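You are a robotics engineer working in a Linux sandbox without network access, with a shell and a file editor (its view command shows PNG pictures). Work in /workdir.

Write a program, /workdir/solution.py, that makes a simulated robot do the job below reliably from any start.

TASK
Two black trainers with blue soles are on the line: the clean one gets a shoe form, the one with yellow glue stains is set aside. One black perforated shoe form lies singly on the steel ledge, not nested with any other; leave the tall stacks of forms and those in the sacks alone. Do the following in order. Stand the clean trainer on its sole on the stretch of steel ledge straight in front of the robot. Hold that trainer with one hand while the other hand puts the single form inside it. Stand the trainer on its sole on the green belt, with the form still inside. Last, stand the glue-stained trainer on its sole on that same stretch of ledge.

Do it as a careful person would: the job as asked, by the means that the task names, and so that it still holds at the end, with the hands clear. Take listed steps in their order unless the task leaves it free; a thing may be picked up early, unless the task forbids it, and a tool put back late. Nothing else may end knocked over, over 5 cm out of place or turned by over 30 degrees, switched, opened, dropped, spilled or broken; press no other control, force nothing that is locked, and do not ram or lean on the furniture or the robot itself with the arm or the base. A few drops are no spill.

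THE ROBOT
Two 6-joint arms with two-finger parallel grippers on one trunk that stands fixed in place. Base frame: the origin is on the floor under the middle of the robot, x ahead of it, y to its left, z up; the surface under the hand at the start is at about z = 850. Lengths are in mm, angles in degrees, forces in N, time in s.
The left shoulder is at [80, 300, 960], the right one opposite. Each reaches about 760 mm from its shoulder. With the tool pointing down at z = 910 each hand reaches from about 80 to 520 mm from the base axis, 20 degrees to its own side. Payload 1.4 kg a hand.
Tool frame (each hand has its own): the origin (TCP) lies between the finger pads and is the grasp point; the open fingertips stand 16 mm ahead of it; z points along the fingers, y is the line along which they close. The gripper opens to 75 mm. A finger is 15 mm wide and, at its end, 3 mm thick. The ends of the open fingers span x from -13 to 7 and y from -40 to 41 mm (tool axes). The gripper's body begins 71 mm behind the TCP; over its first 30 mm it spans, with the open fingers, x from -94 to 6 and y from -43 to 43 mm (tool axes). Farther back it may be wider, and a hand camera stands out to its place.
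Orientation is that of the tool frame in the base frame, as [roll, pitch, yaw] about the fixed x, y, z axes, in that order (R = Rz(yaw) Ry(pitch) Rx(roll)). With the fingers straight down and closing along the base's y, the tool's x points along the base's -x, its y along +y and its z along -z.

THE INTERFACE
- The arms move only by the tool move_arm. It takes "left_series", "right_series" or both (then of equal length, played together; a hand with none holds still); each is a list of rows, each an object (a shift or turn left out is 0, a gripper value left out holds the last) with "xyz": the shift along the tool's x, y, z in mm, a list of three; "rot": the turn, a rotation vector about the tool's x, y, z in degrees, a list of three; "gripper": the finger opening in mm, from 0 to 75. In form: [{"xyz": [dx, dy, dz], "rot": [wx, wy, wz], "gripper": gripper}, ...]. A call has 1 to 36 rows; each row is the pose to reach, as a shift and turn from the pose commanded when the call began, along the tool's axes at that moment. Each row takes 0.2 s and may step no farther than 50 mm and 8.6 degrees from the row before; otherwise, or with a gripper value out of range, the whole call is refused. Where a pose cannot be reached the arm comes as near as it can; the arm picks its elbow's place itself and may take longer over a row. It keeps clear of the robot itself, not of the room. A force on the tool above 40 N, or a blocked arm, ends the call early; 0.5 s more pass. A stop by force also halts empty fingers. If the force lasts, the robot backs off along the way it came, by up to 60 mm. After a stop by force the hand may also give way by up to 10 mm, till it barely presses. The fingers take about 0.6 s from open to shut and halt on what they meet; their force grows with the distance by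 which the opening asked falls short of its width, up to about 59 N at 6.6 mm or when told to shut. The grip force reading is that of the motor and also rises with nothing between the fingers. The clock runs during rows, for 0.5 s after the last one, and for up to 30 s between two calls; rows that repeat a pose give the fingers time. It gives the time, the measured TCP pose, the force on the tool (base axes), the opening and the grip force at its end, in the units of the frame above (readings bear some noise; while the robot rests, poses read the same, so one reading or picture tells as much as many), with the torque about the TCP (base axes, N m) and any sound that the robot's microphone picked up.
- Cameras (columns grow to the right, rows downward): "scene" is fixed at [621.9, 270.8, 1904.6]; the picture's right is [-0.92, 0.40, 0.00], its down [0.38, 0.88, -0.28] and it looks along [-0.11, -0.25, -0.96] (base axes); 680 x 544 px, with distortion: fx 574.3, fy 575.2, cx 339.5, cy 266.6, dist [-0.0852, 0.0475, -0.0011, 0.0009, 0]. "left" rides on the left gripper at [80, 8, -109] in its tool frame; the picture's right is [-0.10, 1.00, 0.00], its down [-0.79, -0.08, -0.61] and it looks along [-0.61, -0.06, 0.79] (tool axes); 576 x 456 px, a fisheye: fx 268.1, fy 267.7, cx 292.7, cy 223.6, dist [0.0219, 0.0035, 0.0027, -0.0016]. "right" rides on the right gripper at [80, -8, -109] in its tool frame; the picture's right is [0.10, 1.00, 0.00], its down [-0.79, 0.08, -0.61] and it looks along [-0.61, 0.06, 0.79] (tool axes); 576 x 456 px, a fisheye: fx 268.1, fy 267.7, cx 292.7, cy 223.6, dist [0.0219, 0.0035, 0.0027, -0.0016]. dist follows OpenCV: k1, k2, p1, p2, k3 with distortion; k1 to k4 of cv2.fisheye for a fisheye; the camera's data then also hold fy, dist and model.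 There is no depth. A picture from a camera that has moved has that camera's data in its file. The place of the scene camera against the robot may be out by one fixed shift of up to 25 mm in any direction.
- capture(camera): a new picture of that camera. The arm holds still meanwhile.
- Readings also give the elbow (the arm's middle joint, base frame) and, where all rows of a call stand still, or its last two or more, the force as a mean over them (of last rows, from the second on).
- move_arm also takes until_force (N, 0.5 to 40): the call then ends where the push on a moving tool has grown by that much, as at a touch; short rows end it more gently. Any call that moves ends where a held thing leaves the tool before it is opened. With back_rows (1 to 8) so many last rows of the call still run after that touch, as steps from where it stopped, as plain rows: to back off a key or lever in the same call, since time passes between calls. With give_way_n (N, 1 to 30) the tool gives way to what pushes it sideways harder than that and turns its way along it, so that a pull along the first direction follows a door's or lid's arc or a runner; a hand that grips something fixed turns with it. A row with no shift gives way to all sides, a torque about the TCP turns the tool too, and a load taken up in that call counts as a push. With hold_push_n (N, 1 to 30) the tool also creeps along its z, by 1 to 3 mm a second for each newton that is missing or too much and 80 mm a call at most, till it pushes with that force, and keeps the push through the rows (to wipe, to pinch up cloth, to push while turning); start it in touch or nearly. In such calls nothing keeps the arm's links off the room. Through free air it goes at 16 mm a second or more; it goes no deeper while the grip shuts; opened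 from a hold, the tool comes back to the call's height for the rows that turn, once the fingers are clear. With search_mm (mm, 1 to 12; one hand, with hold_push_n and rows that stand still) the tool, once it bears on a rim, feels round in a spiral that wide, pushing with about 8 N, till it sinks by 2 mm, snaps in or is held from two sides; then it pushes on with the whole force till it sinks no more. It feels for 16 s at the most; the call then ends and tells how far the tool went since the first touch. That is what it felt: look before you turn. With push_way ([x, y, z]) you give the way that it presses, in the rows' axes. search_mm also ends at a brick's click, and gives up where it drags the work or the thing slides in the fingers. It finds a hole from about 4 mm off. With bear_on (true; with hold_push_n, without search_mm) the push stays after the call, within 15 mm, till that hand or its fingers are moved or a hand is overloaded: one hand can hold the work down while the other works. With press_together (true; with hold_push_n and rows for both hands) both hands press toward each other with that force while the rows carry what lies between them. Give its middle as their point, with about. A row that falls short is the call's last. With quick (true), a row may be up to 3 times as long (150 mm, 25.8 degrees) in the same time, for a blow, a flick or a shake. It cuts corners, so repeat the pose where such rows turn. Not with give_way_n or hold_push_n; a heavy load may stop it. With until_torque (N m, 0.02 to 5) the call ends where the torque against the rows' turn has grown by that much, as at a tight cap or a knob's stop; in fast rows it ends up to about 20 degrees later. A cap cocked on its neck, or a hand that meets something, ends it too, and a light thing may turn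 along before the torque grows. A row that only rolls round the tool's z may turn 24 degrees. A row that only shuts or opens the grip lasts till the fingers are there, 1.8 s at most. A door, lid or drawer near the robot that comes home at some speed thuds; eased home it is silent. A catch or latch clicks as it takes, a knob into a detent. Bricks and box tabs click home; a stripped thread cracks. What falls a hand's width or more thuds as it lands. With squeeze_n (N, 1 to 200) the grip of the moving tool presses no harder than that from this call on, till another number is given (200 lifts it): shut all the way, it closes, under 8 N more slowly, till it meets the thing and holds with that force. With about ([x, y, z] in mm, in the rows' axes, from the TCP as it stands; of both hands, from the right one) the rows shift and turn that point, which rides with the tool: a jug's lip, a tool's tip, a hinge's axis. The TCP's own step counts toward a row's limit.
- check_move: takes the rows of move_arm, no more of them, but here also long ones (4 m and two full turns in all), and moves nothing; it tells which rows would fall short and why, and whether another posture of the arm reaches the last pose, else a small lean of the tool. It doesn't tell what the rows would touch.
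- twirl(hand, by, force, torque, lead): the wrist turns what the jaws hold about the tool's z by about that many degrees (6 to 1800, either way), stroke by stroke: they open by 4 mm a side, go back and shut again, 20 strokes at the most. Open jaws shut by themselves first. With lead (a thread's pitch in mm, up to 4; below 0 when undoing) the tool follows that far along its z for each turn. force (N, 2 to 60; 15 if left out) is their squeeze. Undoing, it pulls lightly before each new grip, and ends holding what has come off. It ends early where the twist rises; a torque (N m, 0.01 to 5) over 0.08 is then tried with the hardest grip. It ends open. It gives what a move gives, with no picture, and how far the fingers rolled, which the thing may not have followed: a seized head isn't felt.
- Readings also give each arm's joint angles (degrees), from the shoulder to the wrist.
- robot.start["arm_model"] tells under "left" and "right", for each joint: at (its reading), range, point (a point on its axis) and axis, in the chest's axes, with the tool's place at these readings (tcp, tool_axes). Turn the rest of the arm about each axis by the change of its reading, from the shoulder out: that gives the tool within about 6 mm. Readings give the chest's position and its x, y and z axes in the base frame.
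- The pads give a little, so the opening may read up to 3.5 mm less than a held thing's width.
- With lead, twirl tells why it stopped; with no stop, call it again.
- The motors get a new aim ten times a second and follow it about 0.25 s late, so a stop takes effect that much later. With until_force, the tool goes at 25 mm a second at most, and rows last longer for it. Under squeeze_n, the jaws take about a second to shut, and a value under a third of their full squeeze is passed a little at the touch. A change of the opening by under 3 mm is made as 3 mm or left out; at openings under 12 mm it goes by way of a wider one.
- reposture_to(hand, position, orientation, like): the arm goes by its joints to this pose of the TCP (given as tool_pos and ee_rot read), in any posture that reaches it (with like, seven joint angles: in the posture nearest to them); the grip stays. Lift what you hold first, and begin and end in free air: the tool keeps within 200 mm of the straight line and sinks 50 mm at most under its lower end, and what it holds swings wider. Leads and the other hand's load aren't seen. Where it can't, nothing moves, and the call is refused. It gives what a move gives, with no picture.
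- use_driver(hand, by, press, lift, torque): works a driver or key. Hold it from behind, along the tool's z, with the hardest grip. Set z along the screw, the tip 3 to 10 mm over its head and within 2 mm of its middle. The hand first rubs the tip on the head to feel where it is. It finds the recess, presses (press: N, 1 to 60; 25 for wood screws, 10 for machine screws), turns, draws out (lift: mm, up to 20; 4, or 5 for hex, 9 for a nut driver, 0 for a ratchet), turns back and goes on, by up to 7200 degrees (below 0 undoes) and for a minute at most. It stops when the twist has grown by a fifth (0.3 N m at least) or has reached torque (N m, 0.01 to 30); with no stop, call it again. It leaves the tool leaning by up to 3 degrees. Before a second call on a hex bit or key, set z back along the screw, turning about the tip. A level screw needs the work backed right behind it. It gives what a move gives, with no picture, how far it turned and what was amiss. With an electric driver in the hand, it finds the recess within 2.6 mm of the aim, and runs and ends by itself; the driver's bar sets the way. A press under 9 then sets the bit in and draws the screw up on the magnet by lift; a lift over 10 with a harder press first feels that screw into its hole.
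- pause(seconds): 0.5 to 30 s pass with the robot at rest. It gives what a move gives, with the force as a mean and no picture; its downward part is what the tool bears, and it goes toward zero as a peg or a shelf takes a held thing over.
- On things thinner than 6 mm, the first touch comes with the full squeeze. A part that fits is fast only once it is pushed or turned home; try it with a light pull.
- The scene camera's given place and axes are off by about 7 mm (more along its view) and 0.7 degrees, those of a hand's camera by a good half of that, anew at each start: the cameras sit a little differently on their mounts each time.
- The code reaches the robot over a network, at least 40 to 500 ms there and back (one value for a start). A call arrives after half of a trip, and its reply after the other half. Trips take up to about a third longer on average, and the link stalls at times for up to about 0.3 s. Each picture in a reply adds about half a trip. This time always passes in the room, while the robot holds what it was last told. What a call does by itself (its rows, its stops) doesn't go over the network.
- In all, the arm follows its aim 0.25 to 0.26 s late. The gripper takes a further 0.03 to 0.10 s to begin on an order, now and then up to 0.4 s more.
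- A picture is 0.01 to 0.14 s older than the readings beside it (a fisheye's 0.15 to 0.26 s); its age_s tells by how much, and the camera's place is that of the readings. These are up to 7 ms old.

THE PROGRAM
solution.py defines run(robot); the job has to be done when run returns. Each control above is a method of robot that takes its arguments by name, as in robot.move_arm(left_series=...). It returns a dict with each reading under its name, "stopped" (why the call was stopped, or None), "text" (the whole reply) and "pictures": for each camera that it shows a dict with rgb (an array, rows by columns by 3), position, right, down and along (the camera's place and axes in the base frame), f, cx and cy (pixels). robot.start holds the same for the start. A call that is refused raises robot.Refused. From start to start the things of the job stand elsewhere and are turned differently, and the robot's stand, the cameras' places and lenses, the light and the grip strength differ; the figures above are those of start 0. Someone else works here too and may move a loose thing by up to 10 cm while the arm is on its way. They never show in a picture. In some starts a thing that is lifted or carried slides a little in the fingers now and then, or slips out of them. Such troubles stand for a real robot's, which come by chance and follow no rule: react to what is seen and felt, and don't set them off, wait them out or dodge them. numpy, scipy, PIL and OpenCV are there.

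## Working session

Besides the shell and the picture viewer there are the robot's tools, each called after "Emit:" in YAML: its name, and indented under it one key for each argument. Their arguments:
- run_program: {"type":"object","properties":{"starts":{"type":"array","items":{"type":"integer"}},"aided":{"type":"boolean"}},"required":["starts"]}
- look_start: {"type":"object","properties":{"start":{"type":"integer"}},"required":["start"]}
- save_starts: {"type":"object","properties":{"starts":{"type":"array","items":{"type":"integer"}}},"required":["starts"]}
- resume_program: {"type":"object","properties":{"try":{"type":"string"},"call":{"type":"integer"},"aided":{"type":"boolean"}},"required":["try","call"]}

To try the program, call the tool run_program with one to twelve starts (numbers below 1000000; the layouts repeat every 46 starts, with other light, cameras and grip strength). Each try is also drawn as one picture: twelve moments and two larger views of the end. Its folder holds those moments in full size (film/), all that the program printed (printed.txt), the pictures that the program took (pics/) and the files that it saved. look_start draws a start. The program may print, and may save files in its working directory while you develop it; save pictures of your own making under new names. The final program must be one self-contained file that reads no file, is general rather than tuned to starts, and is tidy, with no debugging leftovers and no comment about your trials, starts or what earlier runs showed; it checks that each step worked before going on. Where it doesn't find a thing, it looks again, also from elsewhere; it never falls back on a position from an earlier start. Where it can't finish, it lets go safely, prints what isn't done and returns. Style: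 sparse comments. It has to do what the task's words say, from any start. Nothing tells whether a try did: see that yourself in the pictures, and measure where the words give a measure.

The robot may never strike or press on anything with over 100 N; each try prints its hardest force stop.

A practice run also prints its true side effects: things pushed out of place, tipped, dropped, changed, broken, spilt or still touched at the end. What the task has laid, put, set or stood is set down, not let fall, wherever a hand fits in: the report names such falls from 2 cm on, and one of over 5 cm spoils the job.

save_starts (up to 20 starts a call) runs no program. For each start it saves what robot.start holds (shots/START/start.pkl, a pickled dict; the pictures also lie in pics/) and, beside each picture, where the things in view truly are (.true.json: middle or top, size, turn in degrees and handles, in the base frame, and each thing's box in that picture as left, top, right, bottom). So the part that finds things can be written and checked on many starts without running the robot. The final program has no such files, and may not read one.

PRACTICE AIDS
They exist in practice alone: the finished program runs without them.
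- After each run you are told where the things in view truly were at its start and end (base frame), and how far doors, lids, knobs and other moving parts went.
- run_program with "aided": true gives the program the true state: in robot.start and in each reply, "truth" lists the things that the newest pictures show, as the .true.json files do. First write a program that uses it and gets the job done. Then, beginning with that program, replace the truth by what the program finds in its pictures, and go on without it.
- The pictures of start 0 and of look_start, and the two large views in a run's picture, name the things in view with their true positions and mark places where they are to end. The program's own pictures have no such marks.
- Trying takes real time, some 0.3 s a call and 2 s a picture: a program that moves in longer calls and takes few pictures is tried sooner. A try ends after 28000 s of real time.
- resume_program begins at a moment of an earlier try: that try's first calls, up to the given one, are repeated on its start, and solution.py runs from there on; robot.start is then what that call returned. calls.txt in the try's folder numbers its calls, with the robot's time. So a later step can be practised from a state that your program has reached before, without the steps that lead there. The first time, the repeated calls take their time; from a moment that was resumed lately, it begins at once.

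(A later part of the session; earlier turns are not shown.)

Emit:
run_program:
  starts: [176,178,179,182,183,186,195,198,199,201,212,216]
  aided: false

```text
start 176: the program ran to its end; ended at 570 s after 382 calls; force stops 0; side effects: shoe tipped; picture: runs/028_start176/film.png
truly, at the start (base frame, mm): trainer middle [656.0, 67.0, 903.0], turned 16.0 degrees; steel ledge top [430.0, -50.0, 850.0], turned -90.0 degrees; shoe form middle [463.0, -62.0, 869.0], turned 175.0 degrees; green belt top [840.0, 100.0, 848.0], turned -90.0 degrees; glue-stained trainer middle [670.0, -266.0, 903.0], turned 5.0 degrees; shoe form middle [436.0, 296.0, 884.0], turned -78.0 degrees; shoe form middle [436.0, 296.0, 892.0], turned -78.0 degrees; shoe form middle [436.0, 296.0, 877.0], turned -78.0 degrees; shoe form middle [436.0, 296.0, 899.0], turned -78.0 degrees; shoe form middle [436.0, 296.0, 869.0], turned -78.0 degrees; shoe form middle [436.0, 296.0, 906.0], turned -78.0 degrees; shoe form middle [436.0, 296.0, 914.0], turned -78.0 degrees; shoe form middle [436.0, 296.0, 921.0], turned -78.0 degrees; shoe form middle [436.0, 296.0, 929.0], turned -78.0 degrees; shoe form middle [436.0, 296.0, 936.0], turned -78.0 degrees; shoe form middle [436.0, 296.0, 944.0], turned -78.0 degrees
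truly, at the end (base frame, mm): trainer middle [779.0, 70.0, 903.0], turned -75.0 degrees; steel ledge top [430.0, -50.0, 850.0], turned -90.0 degrees; shoe form middle [740.0, 58.0, 889.0], turned -77.0 degrees; glue-stained trainer middle [491.0, -115.0, 893.0], turned 147.0 degrees; shoe form middle [435.0, 296.0, 1040.0], turned -77.0 degrees; shoe form middle [435.0, 296.0, 1033.0], turned -77.0 degrees; shoe form middle [435.0, 296.0, 1047.0], turned -77.0 degrees; shoe form middle [435.0, 296.0, 1025.0], turned -77.0 degrees; shoe form middle [435.0, 296.0, 1055.0], turned -77.0 degrees; shoe form middle [435.0, 296.0, 1018.0], turned -77.0 degrees; shoe form middle [435.0, 296.0, 1062.0], turned -77.0 degrees; shoe form middle [435.0, 296.0, 1010.0], turned -77.0 degrees; shoe form middle [435.0, 296.0, 1070.0], turned -77.0 degrees; shoe form middle [435.0, 296.0, 1003.0], turned -77.0 degrees; shoe form middle [435.0, 296.0, 1077.0], turned -77.0 degrees; shoe form middle [435.0, 296.0, 995.0], turned -77.0 degrees
truly, parts that move: lacing dial turns from 0 (shut) to 180 (open) degrees: 0 at the start, 0 to 19.5 on the way, 19.5 at the end; shoe tongue turns from -62 (shut) to 60 (open) degrees: -21.4 at the start, -25.3 to 59 on the way, -1.2 at the end; lacing dial turns from 0 (shut) to 180 (open) degrees: 4.5 at the start, 4.5 to 4.5 on the way, 4.5 at the end; shoe tongue turns from -62 (shut) to 60 (open) degrees: -18.7 at the start, -18.7 to -18.7 on the way, -18.7 at the end; lacing dial turns from 0 (shut) to 180 (open) degrees: 0 at the start, 0 to 0 on the way, 0 at the end; shoe tongue turns from -62 (shut) to 60 (open) degrees: -21.4 at the start, -21.4 to -21.4 on the way, -21.4 at the end; shoe tongue turns from -62 (shut) to 60 (open)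 degrees: -18.7 at the start, -18.7 to -18.7 on the way, -18.7 at the end; shoe tongue turns from -62 (shut) to 60 (open) degrees: -18.7 at the start, -18.7 to -18.7 on the way, -18.7 at the end
Setback: the form is not where it was
Setback: the right arm stopped: stopped in row 4 (right hand): the held thing left the tool; the commanded pose is now the measured one
Setback: the stained is not where it was
Setback: did not find: clean, stained
Setback: the stained is not where it was
Setback: the stained is not where it was
Not done: stand the stained trainer on the ledge

start 178: the program ran to its end; ended at 796 s after 443 calls; force stops 0; side effects: form on the floor; picture: runs/028_start178/film.png
truly, at the start (base frame, mm): trainer middle [774.0, 104.0, 903.0], turned 94.0 degrees; steel ledge top [430.0, -50.0, 850.0], turned -90.0 degrees; shoe form middle [512.0, 116.0, 869.0], turned 25.0 degrees; green belt top [840.0, 100.0, 848.0], turned -90.0 degrees; glue-stained trainer middle [811.0, -118.0, 903.0], turned -80.0 degrees; shoe form middle [436.0, 296.0, 884.0], turned -78.0 degrees; shoe form middle [436.0, 296.0, 892.0], turned -78.0 degrees; shoe form middle [436.0, 296.0, 877.0], turned -78.0 degrees; shoe form middle [436.0, 296.0, 899.0], turned -78.0 degrees; shoe form middle [436.0, 296.0, 869.0], turned -78.0 degrees; shoe form middle [436.0, 296.0, 906.0], turned -78.0 degrees; shoe form middle [436.0, 296.0, 914.0], turned -78.0 degrees; shoe form middle [436.0, 296.0, 921.0], turned -78.0 degrees; shoe form middle [436.0, 296.0, 929.0], turned -78.0 degrees; shoe form middle [436.0, 296.0, 936.0], turned -78.0 degrees; shoe form middle [436.0, 296.0, 944.0], turned -78.0 degrees
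truly, at the end (base frame, mm): trainer middle [420.0, -67.0, 905.0], turned -164.0 degrees; shoe form middle [633.0, -68.0, 19.0], turned 37.0 degrees; green belt top [840.0, 100.0, 848.0], turned -90.0 degrees; glue-stained trainer middle [811.0, -118.0, 903.0], turned -80.0 degrees; lacing dial middle [433.0, -114.0, 931.0], turned to 0.8 degrees (shut 0.0, open 180.0); shoe tongue middle [420.0, -70.0, 920.0], turned to -15.3 degrees (shut -62.0, open 60.0); shoe form middle [435.0, 296.0, 1025.0], turned -77.0 degrees; shoe form middle [435.0, 296.0, 1018.0], turned -77.0 degrees; shoe form middle [435.0, 296.0, 1033.0], turned -77.0 degrees; shoe form middle [435.0, 296.0, 1010.0], turned -77.0 degrees; shoe form middle [435.0, 296.0, 1040.0], turned -77.0 degrees; shoe form middle [435.0, 296.0, 1003.0], turned -77.0 degrees; shoe form middle [435.0, 296.0, 1047.0], turned -77.0 degrees; shoe form middle [435.0, 296.0, 995.0], turned -77.0 degrees; shoe form middle [435.0, 296.0, 1055.0], turned -77.0 degrees; shoe form middle [435.0, 296.0, 988.0], turned -77.0 degrees
truly, parts that move: lacing dial turns from 0 (shut) to 180 (open) degrees: 0 at the start, 0 to 1.2 on the way, 0.8 at the end; shoe tongue turns from -62 (shut) to 60 (open) degrees: -19.7 at the start, -19.7 to 59.9 on the way, -15.3 at the end
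Setback: the right hand has no hold on the form
Setback: did not find: form
Setback: did not find: form
Setback: the form is not where it was
Setback: the form is not where it was
Setback: the form is not where it was
Setback: the form is not where it was
Setback: the form is not where it was
Not done: stand the clean trainer on the ledge and put the form in
Not done: stand the clean trainer on the belt
Not done: stand the stained trainer on the ledge

start 179: the program ran to its end; ended at 573 s after 331 calls; force stops 0; side effects: none; picture: runs/028_start179/film.png
truly, at the start (base frame, mm): trainer middle [748.0, 85.0, 903.0], turned 75.0 degrees; steel ledge top [430.0, -50.0, 850.0], turned -90.0 degrees; shoe form middle [490.0, 102.0, 869.0], turned 96.0 degrees; green belt top [840.0, 100.0, 848.0], turned -90.0 degrees; glue-stained trainer middle [701.0, -232.0, 903.0], turned -127.0 degrees; shoe form middle [436.0, 296.0, 884.0], turned -78.0 degrees; shoe form middle [436.0, 296.0, 892.0], turned -78.0 degrees; shoe form middle [436.0, 296.0, 877.0], turned -78.0 degrees; shoe form middle [436.0, 296.0, 899.0], turned -78.0 degrees; shoe form middle [436.0, 296.0, 869.0], turned -78.0 degrees; shoe form middle [436.0, 296.0, 906.0], turned -78.0 degrees; shoe form middle [436.0, 296.0, 914.0], turned -78.0 degrees; shoe form middle [436.0, 296.0, 921.0], turned -78.0 degrees; shoe form middle [436.0, 296.0, 929.0], turned -78.0 degrees; shoe form middle [436.0, 296.0, 936.0], turned -78.0 degrees; shoe form middle [436.0, 296.0, 944.0], turned -78.0 degrees
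truly, at the end (base frame, mm): trainer middle [779.0, 85.0, 903.0], turned -75.0 degrees; steel ledge top [430.0, -50.0, 850.0], turned -90.0 degrees; shoe form middle [742.0, 75.0, 889.0], turned -76.0 degrees; glue-stained trainer middle [437.0, -7.0, 905.0], turned -16.0 degrees; shoe form middle [435.0, 296.0, 1040.0], turned -77.0 degrees; shoe form middle [435.0, 296.0, 1033.0], turned -77.0 degrees; shoe form middle [435.0, 296.0, 1047.0], turned -77.0 degrees; shoe form middle [435.0, 296.0, 1025.0], turned -77.0 degrees; shoe form middle [435.0, 296.0, 1055.0], turned -77.0 degrees; shoe form middle [435.0, 296.0, 1018.0], turned -77.0 degrees; shoe form middle [435.0, 296.0, 1062.0], turned -77.0 degrees; shoe form middle [435.0, 296.0, 1010.0], turned -77.0 degrees; shoe form middle [435.0, 296.0, 1070.0], turned -77.0 degrees; shoe form middle [435.0, 296.0, 1003.0], turned -77.0 degrees; shoe form middle [435.0, 296.0, 1077.0], turned -77.0 degrees; shoe form middle [435.0, 296.0, 995.0], turned -77.0 degrees
truly, parts that move: lacing dial turns from 0 (shut) to 180 (open) degrees: 0 at the start, 0 to 0.1 on the way, 0 at the end; shoe tongue turns from -62 (shut) to 60 (open) degrees: -19.7 at the start, -21.4 to 47.6 on the way, -20.6 at the end; shoe tongue turns from -62 (shut) to 60 (open) degrees: -18.4 at the start, -18.4 to -18.4 on the way, -18.4 at the end; lacing dial turns from 0 (shut) to 180 (open) degrees: 0 at the start, 0 to 0 on the way, 0 at the end; shoe tongue turns from -62 (shut) to 60 (open) degrees: -21.4 at the start, -21.4 to -21.4 on the way, -21.4 at the end; lacing dial turns from 0 (shut) to 180 (open) degrees: 0 at the start, 0 to 0 on the way, 0 at the end
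Setback: the form is not where it was

start 182: the program ran to its end; ended at 493 s after 319 calls; force stops 0; side effects: none; picture: runs/028_start182/film.png
truly, at the start (base frame, mm): trainer middle [820.0, 325.0, 903.0], turned 87.0 degrees; steel ledge top [430.0, 150.0, 850.0], turned -90.0 degrees; shoe form middle [410.0, 285.0, 869.0], turned -154.0 degrees; glue-stained trainer middle [758.0, 50.0, 903.0], turned -144.0 degrees; shoe form middle [427.0, -245.0, 884.0], turned -100.0 degrees; shoe form middle [427.0, -245.0, 892.0], turned -100.0 degrees; shoe form middle [427.0, -245.0, 877.0], turned -100.0 degrees; shoe form middle [427.0, -245.0, 899.0], turned -100.0 degrees; shoe form middle [427.0, -245.0, 869.0], turned -100.0 degrees; shoe form middle [427.0, -245.0, 906.0], turned -100.0 degrees; shoe form middle [427.0, -245.0, 914.0], turned -100.0 degrees; shoe form middle [427.0, -245.0, 921.0], turned -100.0 degrees; shoe form middle [427.0, -245.0, 929.0], turned -100.0 degrees; shoe form middle [427.0, -245.0, 936.0], turned -100.0 degrees; shoe form middle [487.0, -357.0, 884.0], turned -104.0 degrees; shoe form middle [487.0, -357.0, 877.0], turned -104.0 degrees
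truly, at the end (base frame, mm): trainer middle [726.0, 333.0, 903.0], turned -106.0 degrees; steel ledge top [430.0, 150.0, 850.0], turned -90.0 degrees; shoe form middle [692.0, 343.0, 889.0], turned -109.0 degrees; green belt top [840.0, 300.0, 848.0], turned -90.0 degrees; glue-stained trainer middle [447.0, 73.0, 905.0], turned -164.0 degrees; shoe form middle [427.0, -245.0, 1033.0], turned -100.0 degrees; shoe form middle [427.0, -245.0, 1040.0], turned -100.0 degrees; shoe form middle [426.0, -245.0, 1025.0], turned -100.0 degrees; shoe form middle [427.0, -245.0, 1048.0], turned -100.0 degrees; shoe form middle [426.0, -245.0, 1018.0], turned -100.0 degrees; shoe form middle [427.0, -245.0, 1055.0], turned -100.0 degrees; shoe form middle [426.0, -245.0, 1010.0], turned -100.0 degrees; shoe form middle [427.0, -245.0, 1063.0], turned -100.0 degrees; shoe form middle [427.0, -245.0, 1003.0], turned -100.0 degrees; shoe form middle [427.0, -245.0, 995.0], turned -100.0 degrees; shoe form middle [427.0, -245.0, 988.0], turned -100.0 degrees
truly, parts that move: lacing dial turns from 0 (shut) to 180 (open) degrees: 0 at the start, 0 to 10.9 on the way, 0 at the end; shoe tongue turns from -62 (shut) to 60 (open) degrees: -19.7 at the start, -32.4 to 57.2 on the way, -19.5 at the end; shoe tongue turns from -62 (shut) to 60 (open) degrees: -21.4 at the start, -21.4 to -21.4 on the way, -21.4 at the end; shoe tongue turns from -62 (shut) to 60 (open) degrees: -16.3 at the start, -16.3 to -16.3 on the way, -16.3 at the end

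start 183: the program ran to its end; ended at 430 s after 309 calls; force stops 0; side effects: none; picture: runs/028_start183/film.png
truly, at the start (base frame, mm): trainer middle [693.0, 172.0, 903.0], turned 138.0 degrees; steel ledge top [430.0, 150.0, 850.0], turned -90.0 degrees; shoe form middle [461.0, 210.0, 869.0], turned 169.0 degrees; green belt top [840.0, 300.0, 848.0], turned -90.0 degrees; glue-stained trainer middle [720.0, -119.0, 903.0], turned -101.0 degrees; shoe form middle [427.0, -245.0, 884.0], turned -100.0 degrees; shoe form middle [427.0, -245.0, 892.0], turned -100.0 degrees; shoe form middle [427.0, -245.0, 877.0], turned -100.0 degrees; shoe form middle [427.0, -245.0, 899.0], turned -100.0 degrees; shoe form middle [427.0, -245.0, 869.0], turned -100.0 degrees; shoe form middle [427.0, -245.0, 906.0], turned -100.0 degrees; shoe form middle [427.0, -245.0, 914.0], turned -100.0 degrees; shoe form middle [427.0, -245.0, 921.0], turned -100.0 degrees; shoe form middle [427.0, -245.0, 929.0], turned -100.0 degrees; shoe form middle [487.0, -357.0, 884.0], turned -104.0 degrees; shoe form middle [487.0, -357.0, 877.0], turned -104.0 degrees
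truly, at the end (base frame, mm): trainer middle [782.0, 147.0, 903.0], turned -75.0 degrees; steel ledge top [430.0, 150.0, 850.0], turned -90.0 degrees; shoe form middle [745.0, 138.0, 889.0], turned -77.0 degrees; green belt top [840.0, 300.0, 848.0], turned -90.0 degrees; glue-stained trainer middle [429.0, 60.0, 905.0], turned -164.0 degrees; shoe form middle [427.0, -245.0, 1033.0], turned -100.0 degrees; shoe form middle [427.0, -245.0, 1040.0], turned -100.0 degrees; shoe form middle [426.0, -245.0, 1025.0], turned -100.0 degrees; shoe form middle [427.0, -245.0, 1048.0], turned -100.0 degrees; shoe form middle [426.0, -245.0, 1018.0], turned -100.0 degrees; shoe form middle [427.0, -245.0, 1055.0], turned -100.0 degrees; shoe form middle [426.0, -245.0, 1010.0], turned -100.0 degrees; shoe form middle [427.0, -245.0, 1063.0], turned -100.0 degrees; shoe form middle [427.0, -245.0, 1003.0], turned -100.0 degrees; shoe form middle [427.0, -245.0, 995.0], turned -100.0 degrees; shoe form middle [427.0, -245.0, 988.0], turned -100.0 degrees
truly, parts that move: lacing dial turns from 0 (shut) to 180 (open) degrees: 0 at the start, 0 to 4.9 on the way, 0 at the end; shoe tongue turns from -62 (shut) to 60 (open) degrees: -19.7 at the start, -21.4 to 58.6 on the way, -18.9 at the end; shoe tongue turns from -62 (shut) to 60 (open) degrees: -14.4 at the start, -14.4 to -14.4 on the way, -14.4 at the end; shoe tongue turns from -62 (shut) to 60 (open) degrees: -21.4 at the start, -21.4 to -21.4 on the way, -21.4 at the end; shoe tongue turns from -62 (shut) to 60 (open) degrees: -14.4 at the start, -14.4 to -14.4 on the way, -14.4 at the end; shoe tongue turns from -62 (shut) to 60 (open) degrees: -14.7 at the start, -14.7 to -14.7 on the way, -14.7 at the end; shoe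 tongue turns from -62 (shut) to 60 (open) degrees: -14.7 at the start, -14.7 to -14.7 on the way, -14.7 at the end; shoe tongue turns from -62 (shut) to 60 (open) degrees: -14.7 at the start, -14.7 to -14.7 on the way, -14.7 at the end

start 186: the program ran to its end; ended at 457 s after 288 calls; force stops 0; side effects: none; picture: runs/028_start186/film.png
truly, at the start (base frame, mm): trainer middle [813.0, 119.0, 903.0], turned 150.0 degrees; steel ledge top [430.0, -50.0, 850.0], turned -90.0 degrees; shoe form middle [370.0, -28.0, 869.0], turned -45.0 degrees; glue-stained trainer middle [713.0, -185.0, 903.0], turned 42.0 degrees; shoe form middle [436.0, 296.0, 884.0], turned -78.0 degrees; shoe form middle [436.0, 296.0, 892.0], turned -78.0 degrees; shoe form middle [436.0, 296.0, 877.0], turned -78.0 degrees; shoe form middle [436.0, 296.0, 899.0], turned -78.0 degrees; shoe form middle [436.0, 296.0, 869.0], turned -78.0 degrees; shoe form middle [436.0, 296.0, 906.0], turned -78.0 degrees; shoe form middle [436.0, 296.0, 914.0], turned -78.0 degrees; shoe form middle [436.0, 296.0, 921.0], turned -78.0 degrees; shoe form middle [436.0, 296.0, 929.0], turned -78.0 degrees; shoe form middle [436.0, 296.0, 936.0], turned -78.0 degrees; shoe form middle [436.0, 296.0, 944.0], turned -78.0 degrees; shoe form middle [436.0, 296.0, 951.0], turned -78.0 degrees
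truly, at the end (base frame, mm): trainer middle [777.0, 108.0, 903.0], turned -75.0 degrees; steel ledge top [430.0, -50.0, 850.0], turned -90.0 degrees; shoe form middle [738.0, 96.0, 889.0], turned -76.0 degrees; glue-stained trainer middle [425.0, 21.0, 905.0], turned 48.0 degrees; shoe form middle [435.0, 296.0, 1033.0], turned -77.0 degrees; shoe form middle [435.0, 296.0, 1040.0], turned -77.0 degrees; shoe form middle [435.0, 296.0, 1025.0], turned -77.0 degrees; shoe form middle [435.0, 296.0, 1047.0], turned -77.0 degrees; shoe form middle [435.0, 296.0, 1018.0], turned -77.0 degrees; shoe form middle [435.0, 296.0, 1055.0], turned -77.0 degrees; shoe form middle [435.0, 296.0, 1010.0], turned -77.0 degrees; shoe form middle [435.0, 296.0, 1062.0], turned -77.0 degrees; shoe form middle [435.0, 296.0, 1003.0], turned -77.0 degrees; shoe form middle [435.0, 296.0, 1070.0], turned -77.0 degrees; shoe form middle [435.0, 296.0, 995.0], turned -77.0 degrees; shoe form middle [435.0, 296.0, 1077.0], turned -77.0 degrees
truly, parts that move: lacing dial turns from 0 (shut) to 180 (open) degrees: 0 at the start, 0 to 0 on the way, 0 at the end; shoe tongue turns from -62 (shut) to 60 (open) degrees: -19.7 at the start, -21.9 to 47.2 on the way, -19.9 at the end; lacing dial turns from 0 (shut) to 180 (open) degrees: 0 at the start, 0 to 0 on the way, 0 at the end; lacing dial turns from 0 (shut) to 180 (open) degrees: 0 at the start, 0 to 6.6 on the way, 6.6 at the end; lacing dial turns from 0 (shut) to 180 (open) degrees: -0 at the start, -0 to -0 on the way, -0 at the end; lacing dial turns from 0 (shut) to 180 (open) degrees: -0 at the start, -0 to -0 on the way, -0 at the end; lacing dial turns from 0 (shut) to 180 (open) degrees: 1.6 at the start, 1.6 to 1.6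 on the way, 1.6 at the end; lacing dial turns from 0 (shut) to 180 (open) degrees: 4.6 at the start, 4.6 to 4.6 on the way, 4.6 at the end

start 195: the program ran to its end; ended at 616 s after 357 calls; force stops 0; side effects: none; picture: runs/028_start195/film.png
truly, at the start (base frame, mm): trainer middle [814.0, 146.0, 903.0], turned 48.0 degrees; steel ledge top [430.0, -50.0, 850.0], turned -90.0 degrees; shoe form middle [447.0, 59.0, 869.0], turned -165.0 degrees; green belt top [840.0, 100.0, 848.0], turned -90.0 degrees; glue-stained trainer middle [769.0, -146.0, 903.0], turned -37.0 degrees; shoe form middle [436.0, 296.0, 884.0], turned -78.0 degrees; shoe form middle [436.0, 296.0, 892.0], turned -78.0 degrees; shoe form middle [436.0, 296.0, 877.0], turned -78.0 degrees; shoe form middle [436.0, 296.0, 899.0], turned -78.0 degrees; shoe form middle [436.0, 296.0, 869.0], turned -78.0 degrees; shoe form middle [436.0, 296.0, 906.0], turned -78.0 degrees; shoe form middle [436.0, 296.0, 914.0], turned -78.0 degrees; shoe form middle [436.0, 296.0, 921.0], turned -78.0 degrees; shoe form middle [436.0, 296.0, 929.0], turned -78.0 degrees; shoe form middle [436.0, 296.0, 936.0], turned -78.0 degrees; shoe form middle [436.0, 296.0, 944.0], turned -78.0 degrees
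truly, at the end (base frame, mm): trainer middle [782.0, 112.0, 903.0], turned -74.0 degrees; steel ledge top [430.0, -50.0, 850.0], turned -90.0 degrees; shoe form middle [747.0, 100.0, 889.0], turned -76.0 degrees; green belt top [840.0, 100.0, 848.0], turned -90.0 degrees; glue-stained trainer middle [458.0, -11.0, 905.0], turned -15.0 degrees; shoe form middle [435.0, 296.0, 1033.0], turned -77.0 degrees; shoe form middle [436.0, 296.0, 1025.0], turned -77.0 degrees; shoe form middle [435.0, 296.0, 1040.0], turned -77.0 degrees; shoe form middle [436.0, 296.0, 1018.0], turned -77.0 degrees; shoe form middle [435.0, 296.0, 1047.0], turned -77.0 degrees; shoe form middle [436.0, 296.0, 1010.0], turned -77.0 degrees; shoe form middle [435.0, 296.0, 1055.0], turned -77.0 degrees; shoe form middle [436.0, 296.0, 1003.0], turned -77.0 degrees; shoe form middle [435.0, 296.0, 1062.0], turned -77.0 degrees; shoe form middle [436.0, 296.0, 995.0], turned -77.0 degrees; shoe form middle [435.0, 296.0, 1070.0], turned -77.0 degrees
truly, parts that move: lacing dial turns from 0 (shut) to 180 (open) degrees: 0 at the start, 0 to 25.1 on the way, 0 at the end; shoe tongue turns from -62 (shut) to 60 (open) degrees: -19.7 at the start, -21.4 to 52.2 on the way, -19.2 at the end

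start 198: the program ran to its end; ended at 629 s after 440 calls; force stops 0; side effects: none; picture: runs/028_start198/film.png
truly, at the start (base frame, mm): trainer middle [831.0, 294.0, 903.0], turned 136.0 degrees; steel ledge top [430.0, 250.0, 850.0], turned -90.0 degrees; shoe form middle [484.0, 163.0, 869.0], turned 140.0 degrees; green belt top [840.0, 400.0, 848.0], turned -90.0 degrees; glue-stained trainer middle [737.0, -47.0, 903.0], turned -31.0 degrees; shoe form middle [487.0, -257.0, 884.0], turned -104.0 degrees; shoe form middle [487.0, -257.0, 892.0], turned -104.0 degrees; shoe form middle [487.0, -257.0, 877.0], turned -104.0 degrees; shoe form middle [487.0, -257.0, 899.0], turned -104.0 degrees; shoe form middle [487.0, -257.0, 869.0], turned -104.0 degrees; shoe form middle [487.0, -257.0, 906.0], turned -104.0 degrees; shoe form middle [487.0, -257.0, 914.0], turned -104.0 degrees; shoe form middle [487.0, -257.0, 921.0], turned -104.0 degrees; shoe form middle [487.0, -257.0, 929.0], turned -104.0 degrees; shoe form middle [487.0, -257.0, 936.0], turned -104.0 degrees; shoe form middle [487.0, -257.0, 944.0], turned -104.0 degrees
truly, at the end (base frame, mm): trainer middle [788.0, 277.0, 903.0], turned -76.0 degrees; steel ledge top [430.0, 250.0, 850.0], turned -90.0 degrees; shoe form middle [754.0, 266.0, 889.0], turned -76.0 degrees; green belt top [840.0, 400.0, 848.0], turned -90.0 degrees; glue-stained trainer middle [442.0, 165.0, 905.0], turned 18.0 degrees; lacing dial middle [426.0, 212.0, 931.0], turned to 42.9 degrees (shut 0.0, open 180.0); shoe form middle [427.0, -145.0, 1033.0], turned -100.0 degrees; shoe form middle [426.0, -145.0, 1025.0], turned -100.0 degrees; shoe form middle [427.0, -145.0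, 1040.0], turned -100.0 degrees; shoe form middle [426.0, -145.0, 1018.0], turned -100.0 degrees; shoe form middle [427.0, -145.0, 1048.0], turned -100.0 degrees; shoe form middle [426.0, -145.0, 1010.0], turned -100.0 degrees; shoe form middle [427.0, -145.0, 1055.0], turned -100.0 degrees; shoe form middle [427.0, -145.0, 1063.0], turned -100.0 degrees; shoe form middle [427.0, -145.0, 1003.0], turned -100.0 degrees; shoe form middle [427.0, -145.0, 995.0], turned -100.0 degrees
truly, parts that move: lacing dial turns from 0 (shut) to 180 (open) degrees: 0 at the start, 0 to 43.1 on the way, 42.9 at the end; shoe tongue turns from -62 (shut) to 60 (open) degrees: -19.7 at the start, -29.9 to 59.3 on the way, -18.5 at the end; lacing dial turns from 0 (shut) to 180 (open) degrees: 0.2 at the start, 0.2 to 0.2 on the way, 0.2 at the end; lacing dial turns from 0 (shut) to 180 (open) degrees: 0 at the start, 0 to 0 on the way, 0 at the end; lacing dial turns from 0 (shut) to 180 (open) degrees: -0 at the start, -0 to -0 on the way, -0 at the end; lacing dial turns from 0 (shut) to 180 (open) degrees: 0.1 at the start, 0.1 to 0.1 on the way, 0.1 at the end; shoe tongue turns from -62 (shut) to 60 (open) degrees: -17.1 at the start, -17.1 to -17.1 on the way, -17.1 at the end; shoe tongue turns from -62 (shut) to 60 (open) degrees: -21.4 at the start, -21.4 to -21.4 on the way, -21.4 at the end
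Setback: the left arm stopped: stopped in row 8 (left hand): the held thing left the tool; the commanded pose is now the measured one
Setback: the left arm stopped: stopped in row 6 (left hand): the held thing left the tool; the commanded pose is now the measured one

start 199: the program ran to its end; ended at 610 s after 401 calls; force stops 0; side effects: none; picture: runs/028_start199/film.png
truly, at the start (base frame, mm): trainer middle [824.0, 233.0, 903.0], turned -178.0 degrees; steel ledge top [430.0, 150.0, 850.0], turned -90.0 degrees; shoe form middle [476.0, 169.0, 869.0], turned 121.0 degrees; green belt top [840.0, 300.0, 848.0], turned -90.0 degrees; glue-stained trainer middle [806.0, -101.0, 903.0], turned 113.0 degrees; shoe form middle [427.0, -245.0, 884.0], turned -100.0 degrees; shoe form middle [427.0, -245.0, 892.0], turned -100.0 degrees; shoe form middle [427.0, -245.0, 877.0], turned -100.0 degrees; shoe form middle [427.0, -245.0, 899.0], turned -100.0 degrees; shoe form middle [427.0, -245.0, 869.0], turned -100.0 degrees; shoe form middle [427.0, -245.0, 906.0], turned -100.0 degrees; shoe form middle [427.0, -245.0, 914.0], turned -100.0 degrees; shoe form middle [427.0, -245.0, 921.0], turned -100.0 degrees; shoe form middle [427.0, -245.0, 929.0], turned -100.0 degrees; shoe form middle [487.0, -357.0, 884.0], turned -104.0 degrees; shoe form middle [487.0, -357.0, 892.0], turned -104.0 degrees
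truly, at the end (base frame, mm): trainer middle [783.0, 216.0, 903.0], turned -65.0 degrees; steel ledge top [430.0, 150.0, 850.0], turned -90.0 degrees; shoe form middle [755.0, 202.0, 889.0], turned -61.0 degrees; green belt top [840.0, 300.0, 848.0], turned -90.0 degrees; glue-stained trainer middle [447.0, 73.0, 905.0], turned 163.0 degrees; shoe form middle [426.0, -247.0, 1040.0], turned -99.0 degrees; shoe form middle [426.0, -247.0, 1032.0], turned -99.0 degrees; shoe form middle [426.0, -247.0, 1047.0], turned -99.0 degrees; shoe form middle [426.0, -247.0, 1025.0], turned -99.0 degrees; shoe form middle [426.0, -247.0, 1055.0], turned -99.0 degrees; shoe form middle [426.0, -247.0, 1017.0], turned -99.0 degrees; shoe form middle [426.0, -247.0, 1062.0], turned -99.0 degrees; shoe form middle [426.0, -247.0, 1010.0], turned -99.0 degrees; shoe form middle [426.0, -247.0, 1003.0], turned -98.0 degrees; shoe form middle [426.0, -247.0, 995.0], turned -98.0 degrees; shoe form middle [426.0, -247.0, 988.0], turned -98.0 degrees
truly, parts that move: lacing dial turns from 0 (shut) to 180 (open) degrees: 0 at the start, 0 to 13.4 on the way, 0.3 at the end; shoe tongue turns from -62 (shut) to 60 (open) degrees: -19.7 at the start, -22.8 to 56.7 on the way, -20.3 at the end
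Setback: the left hand has no hold on the clean
Setback: found no way to move the stained
Setback: found no way to move the stained

start 201: the program ran to its end; ended at 437 s after 311 calls; force stops 0; side effects: none; picture: runs/028_start201/film.png
truly, at the start (base frame, mm): trainer middle [744.0, 167.0, 903.0], turned -61.0 degrees; steel ledge top [430.0, 50.0, 850.0], turned -90.0 degrees; shoe form middle [505.0, -12.0, 869.0], turned 1.0 degrees; glue-stained trainer middle [755.0, -152.0, 903.0], turned 12.0 degrees; shoe form middle [436.0, 396.0, 884.0], turned -78.0 degrees; shoe form middle [436.0, 396.0, 892.0], turned -78.0 degrees; shoe form middle [436.0, 396.0, 877.0], turned -78.0 degrees; shoe form middle [436.0, 396.0, 899.0], turned -78.0 degrees; shoe form middle [436.0, 396.0, 869.0], turned -78.0 degrees; shoe form middle [436.0, 396.0, 906.0], turned -78.0 degrees; shoe form middle [436.0, 396.0, 914.0], turned -78.0 degrees; shoe form middle [436.0, 396.0, 921.0], turned -78.0 degrees; shoe form middle [436.0, 396.0, 929.0], turned -78.0 degrees; shoe form middle [436.0, 396.0, 936.0], turned -78.0 degrees; shoe form middle [427.0, -345.0, 884.0], turned -100.0 degrees; shoe form middle [427.0, -345.0, 892.0], turned -100.0 degrees
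truly, at the end (base frame, mm): trainer middle [782.0, 187.0, 903.0], turned -75.0 degrees; steel ledge top [430.0, 50.0, 850.0], turned -90.0 degrees; shoe form middle [747.0, 177.0, 889.0], turned -77.0 degrees; glue-stained trainer middle [449.0, 24.0, 905.0], turned 19.0 degrees; shoe form middle [427.0, -345.0, 1040.0], turned -100.0 degrees; shoe form middle [427.0, -345.0, 1033.0], turned -100.0 degrees; shoe form middle [427.0, -345.0, 1048.0], turned -100.0 degrees; shoe form middle [426.0, -345.0, 1025.0], turned -100.0 degrees; shoe form middle [427.0, -345.0, 1055.0], turned -100.0 degrees; shoe form middle [426.0, -345.0, 1018.0], turned -100.0 degrees; shoe form middle [427.0, -345.0, 1063.0], turned -100.0 degrees; shoe form middle [426.0, -345.0, 1010.0], turned -100.0 degrees; shoe form middle [427.0, -345.0, 1003.0], turned -100.0 degrees; shoe form middle [427.0, -345.0, 995.0], turned -100.0 degrees; shoe form middle [427.0, -345.0, 988.0], turned -100.0 degrees; shoe form middle [427.0, -345.0, 980.0], turned -100.0 degrees
truly, parts that move: shoe tongue turns from -62 (shut) to 60 (open) degrees: -19.7 at the start, -41.8 to 60 on the way, -20.3 at the end; lacing dial turns from 0 (shut) to 180 (open) degrees: 0 at the start, 0 to 19.6 on the way, 19.6 at the end; lacing dial turns from 0 (shut) to 180 (open) degrees: 0 at the start, 0 to 0 on the way, 0 at the end; lacing dial turns from 0 (shut) to 180 (open) degrees: 0 at the start, 0 to 0 on the way, 0 at the end; lacing dial turns from 0 (shut) to 180 (open) degrees: 0 at the start, 0 to 0 on the way, 0 at the end; lacing dial turns from 0 (shut) to 180 (open) degrees: 0 at the start, 0 to 0 on the way, 0 at the end; lacing dial turns from 0 (shut) to 180 (open) degrees: 0 at the start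, 0 to 0 on the way, 0 at the end

start 212: the program ran to its end; ended at 519 s after 342 calls; force stops 0; side effects: none; picture: runs/028_start212/film.png
truly, at the start (base frame, mm): trainer middle [782.0, 167.0, 903.0], turned -123.0 degrees; steel ledge top [480.0, 0.0, 850.0], turned -90.0 degrees; shoe form middle [532.0, 89.0, 869.0], turned -114.0 degrees; glue-stained trainer middle [807.0, -133.0, 903.0], turned -77.0 degrees; shoe form middle [486.0, 346.0, 884.0], turned -78.0 degrees; shoe form middle [486.0, 346.0, 892.0], turned -78.0 degrees; shoe form middle [486.0, 346.0, 877.0], turned -78.0 degrees; shoe form middle [486.0, 346.0, 899.0], turned -78.0 degrees; shoe form middle [486.0, 346.0, 869.0], turned -78.0 degrees; shoe form middle [486.0, 346.0, 906.0], turned -78.0 degrees; shoe form middle [486.0, 346.0, 914.0], turned -78.0 degrees; shoe form middle [486.0, 346.0, 921.0], turned -78.0 degrees; shoe form middle [486.0, 346.0, 929.0], turned -78.0 degrees; shoe form middle [486.0, 346.0, 936.0], turned -78.0 degrees; shoe form middle [486.0, 346.0, 944.0], turned -78.0 degrees; shoe form middle [486.0, 346.0, 951.0], turned -78.0 degrees
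truly, at the end (base frame, mm): trainer middle [777.0, 116.0, 903.0], turned -60.0 degrees; steel ledge top [480.0, 0.0, 850.0], turned -90.0 degrees; shoe form middle [752.0, 100.0, 889.0], turned -62.0 degrees; green belt top [890.0, 150.0, 848.0], turned -90.0 degrees; glue-stained trainer middle [508.0, -1.0, 905.0], turned -14.0 degrees; shoe form middle [485.0, 346.0, 1040.0], turned -77.0 degrees; shoe form middle [485.0, 346.0, 1033.0], turned -77.0 degrees; shoe form middle [485.0, 346.0, 1047.0], turned -77.0 degrees; shoe form middle [485.0, 346.0, 1025.0], turned -77.0 degrees; shoe form middle [485.0, 346.0, 1055.0], turned -77.0 degrees; shoe form middle [485.0, 346.0, 1018.0], turned -77.0 degrees; shoe form middle [485.0, 346.0, 1062.0], turned -77.0 degrees; shoe form middle [485.0, 346.0, 1010.0], turned -77.0 degrees; shoe form middle [485.0, 346.0, 1070.0], turned -77.0 degrees; shoe form middle [485.0, 346.0, 1003.0], turned -77.0 degrees; shoe form middle [485.0, 346.0, 1077.0], turned -77.0 degrees
truly, parts that move: shoe tongue turns from -62 (shut) to 60 (open) degrees: -19.7 at the start, -21.4 to 60 on the way, -19.7 at the end; lacing dial turns from 0 (shut) to 180 (open) degrees: 0 at the start, 0 to 0 on the way, 0 at the end; shoe tongue turns from -62 (shut) to 60 (open) degrees: -15.1 at the start, -15.1 to -15.1 on the way, -15.1 at the end; shoe tongue turns from -62 (shut) to 60 (open) degrees: -21.4 at the start, -21.4 to -21.4 on the way, -21.4 at the end; shoe tongue turns from -62 (shut) to 60 (open) degrees: -15.2 at the start, -15.2 to -15.2 on the way, -15.2 at the end; shoe tongue turns from -62 (shut) to 60 (open) degrees: -15.3 at the start, -15.3 to -15.3 on the way, -15.3 at the end; shoe tongue turns from -62 (shut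) to 60 (open) degrees: -15.4 at the start, -15.4 to -15.4 on the way, -15.4 at the end; shoe tongue turns from -62 (shut) to 60 (open) degrees: -15.7 at the start, -15.7 to -15.7 on the way, -15.7 at the end
Setback: the form is not where it was

start 216: the program ran to its end; ended at 443 s after 308 calls; force stops 0; side effects: none; picture: runs/028_start216/film.png
truly, at the start (base frame, mm): trainer middle [819.0, 185.0, 903.0], turned -79.0 degrees; steel ledge top [430.0, 150.0, 850.0], turned -90.0 degrees; shoe form middle [504.0, 339.0, 869.0], turned 92.0 degrees; green belt top [840.0, 300.0, 848.0], turned -90.0 degrees; glue-stained trainer middle [791.0, -95.0, 903.0], turned 61.0 degrees; shoe form middle [427.0, -245.0, 884.0], turned -100.0 degrees; shoe form middle [427.0, -245.0, 892.0], turned -100.0 degrees; shoe form middle [427.0, -245.0, 877.0], turned -100.0 degrees; shoe form middle [427.0, -245.0, 899.0], turned -100.0 degrees; shoe form middle [427.0, -245.0, 869.0], turned -100.0 degrees; shoe form middle [427.0, -245.0, 906.0], turned -100.0 degrees; shoe form middle [427.0, -245.0, 914.0], turned -100.0 degrees; shoe form middle [427.0, -245.0, 921.0], turned -100.0 degrees; shoe form middle [427.0, -245.0, 929.0], turned -100.0 degrees; shoe form middle [427.0, -245.0, 936.0], turned -100.0 degrees; shoe form middle [487.0, -357.0, 884.0], turned -104.0 degrees
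truly, at the end (base frame, mm): trainer middle [771.0, 241.0, 903.0], turned -61.0 degrees; steel ledge top [430.0, 150.0, 850.0], turned -90.0 degrees; shoe form middle [752.0, 229.0, 889.0], turned -65.0 degrees; glue-stained trainer middle [417.0, 66.0, 905.0], turned 17.0 degrees; shoe form middle [426.0, -245.0, 1025.0], turned -100.0 degrees; shoe form middle [427.0, -245.0, 1033.0], turned -100.0 degrees; shoe form middle [426.0, -245.0, 1018.0], turned -100.0 degrees; shoe form middle [427.0, -245.0, 1040.0], turned -100.0 degrees; shoe form middle [426.0, -245.0, 1010.0], turned -100.0 degrees; shoe form middle [427.0, -245.0, 1048.0], turned -100.0 degrees; shoe form middle [427.0, -245.0, 1003.0], turned -100.0 degrees; shoe form middle [427.0, -245.0, 1055.0], turned -100.0 degrees; shoe form middle [427.0, -245.0, 995.0], turned -100.0 degrees; shoe form middle [427.0, -245.0, 1063.0], turned -100.0 degrees; shoe form middle [427.0, -245.0, 988.0], turned -100.0 degrees; shoe form middle [427.0, -245.0, 980.0], turned -100.0 degrees
truly, parts that move: shoe tongue turns from -62 (shut) to 60 (open) degrees: -19.7 at the start, -21.4 to 60 on the way, -19 at the end; lacing dial turns from 0 (shut) to 180 (open) degrees: 0 at the start, 0 to 7.7 on the way, 4.5 at the end; lacing dial turns from 0 (shut) to 180 (open) degrees: 0 at the start, 0 to 0 on the way, 0 at the end; lacing dial turns from 0 (shut) to 180 (open) degrees: 0 at the start, 0 to 0 on the way, 0 at the end; lacing dial turns from 0 (shut) to 180 (open) degrees: 0 at the start, 0 to 0 on the way, 0 at the end; lacing dial turns from 0 (shut) to 180 (open) degrees: 0 at the start, 0 to 0 on the way, 0 at the end; lacing dial turns from 0 (shut) to 180 (open) degrees: 0 at the start,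 0 to 0 on the way, 0 at the end; lacing dial turns from 0 (shut) to 180 (open) degrees: 0 at the start, 0 to 0 on the way, 0 at the end
Setback: found no way to move the stained
```

```bash
cd /workdir; cp solution.py dev/old/solution_028.py; ls runs/028_start176 runs/028_start176/pics | head -120; cat runs/028_start178/printed.txt
```

```text
runs/028_start176:
calls.txt
film
film.png
pics
printed.txt
solution.py

runs/028_start176/pics:
000_left.json
000_left.png
000_right.json
000_right.png
000_scene.json
000_scene.png
015_left.json
015_left.png
017_right.json
017_right.png
021_scene.json
021_scene.png
026_right.json
026_right.png
031_right.json
031_right.png
035_right.json
035_right.png
059_scene.json
059_scene.png
064_right.json
064_right.png
070_right.json
070_right.png
076_right.json
076_right.png
082_right.json
082_right.png
087_right.json
087_right.png
107_scene.json
107_scene.png
112_right.json
112_right.png
115_right.json
115_right.png
121_right.json
121_right.png
124_right.json
124_right.png
143_scene.json
143_scene.png
148_left.json
148_left.png
152_left.json
152_left.png
155_left.json
155_left.png
162_right.json
162_right.png
172_scene.json
172_scene.png
177_left.json
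177_left.png
181_left.json
181_left.png
185_left.json
185_left.png
189_left.json
189_left.png
195_left.json
195_left.png
201_right.json
201_right.png
206_right.json
206_right.png
209_right.json
209_right.png
214_right.json
214_right.png
220_right.json
220_right.png
224_right.json
224_right.png
230_right.json
230_right.png
232_right.json
232_right.png
236_right.json
236_right.png
243_right.json
243_right.png
247_right.json
247_right.png
250_right.json
250_right.png
253_right.json
253_right.png
257_right.json
257_right.png
261_right.json
261_right.png
269_scene.json
269_scene.png
273_left.json
273_left.png
276_left.json
276_left.png
282_left.json
282_left.png
286_left.json
286_left.png
304_scene.json
304_scene.png
308_right.json
308_right.png
311_right.json
311_right.png
314_right.json
314_right.png
329_scene.json
Setback: the right hand has no hold on the form
Setback: did not find: form
Setback: did not find: form
Setback: the form is not where it was
Setback: the form is not where it was
Setback: the form is not where it was
Setback: the form is not where it was
Setback: the form is not where it was
Not done: stand the clean trainer on the ledge and put the form in
Not done: stand the clean trainer on the belt
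Not done: stand the stained trainer on the ledge
```

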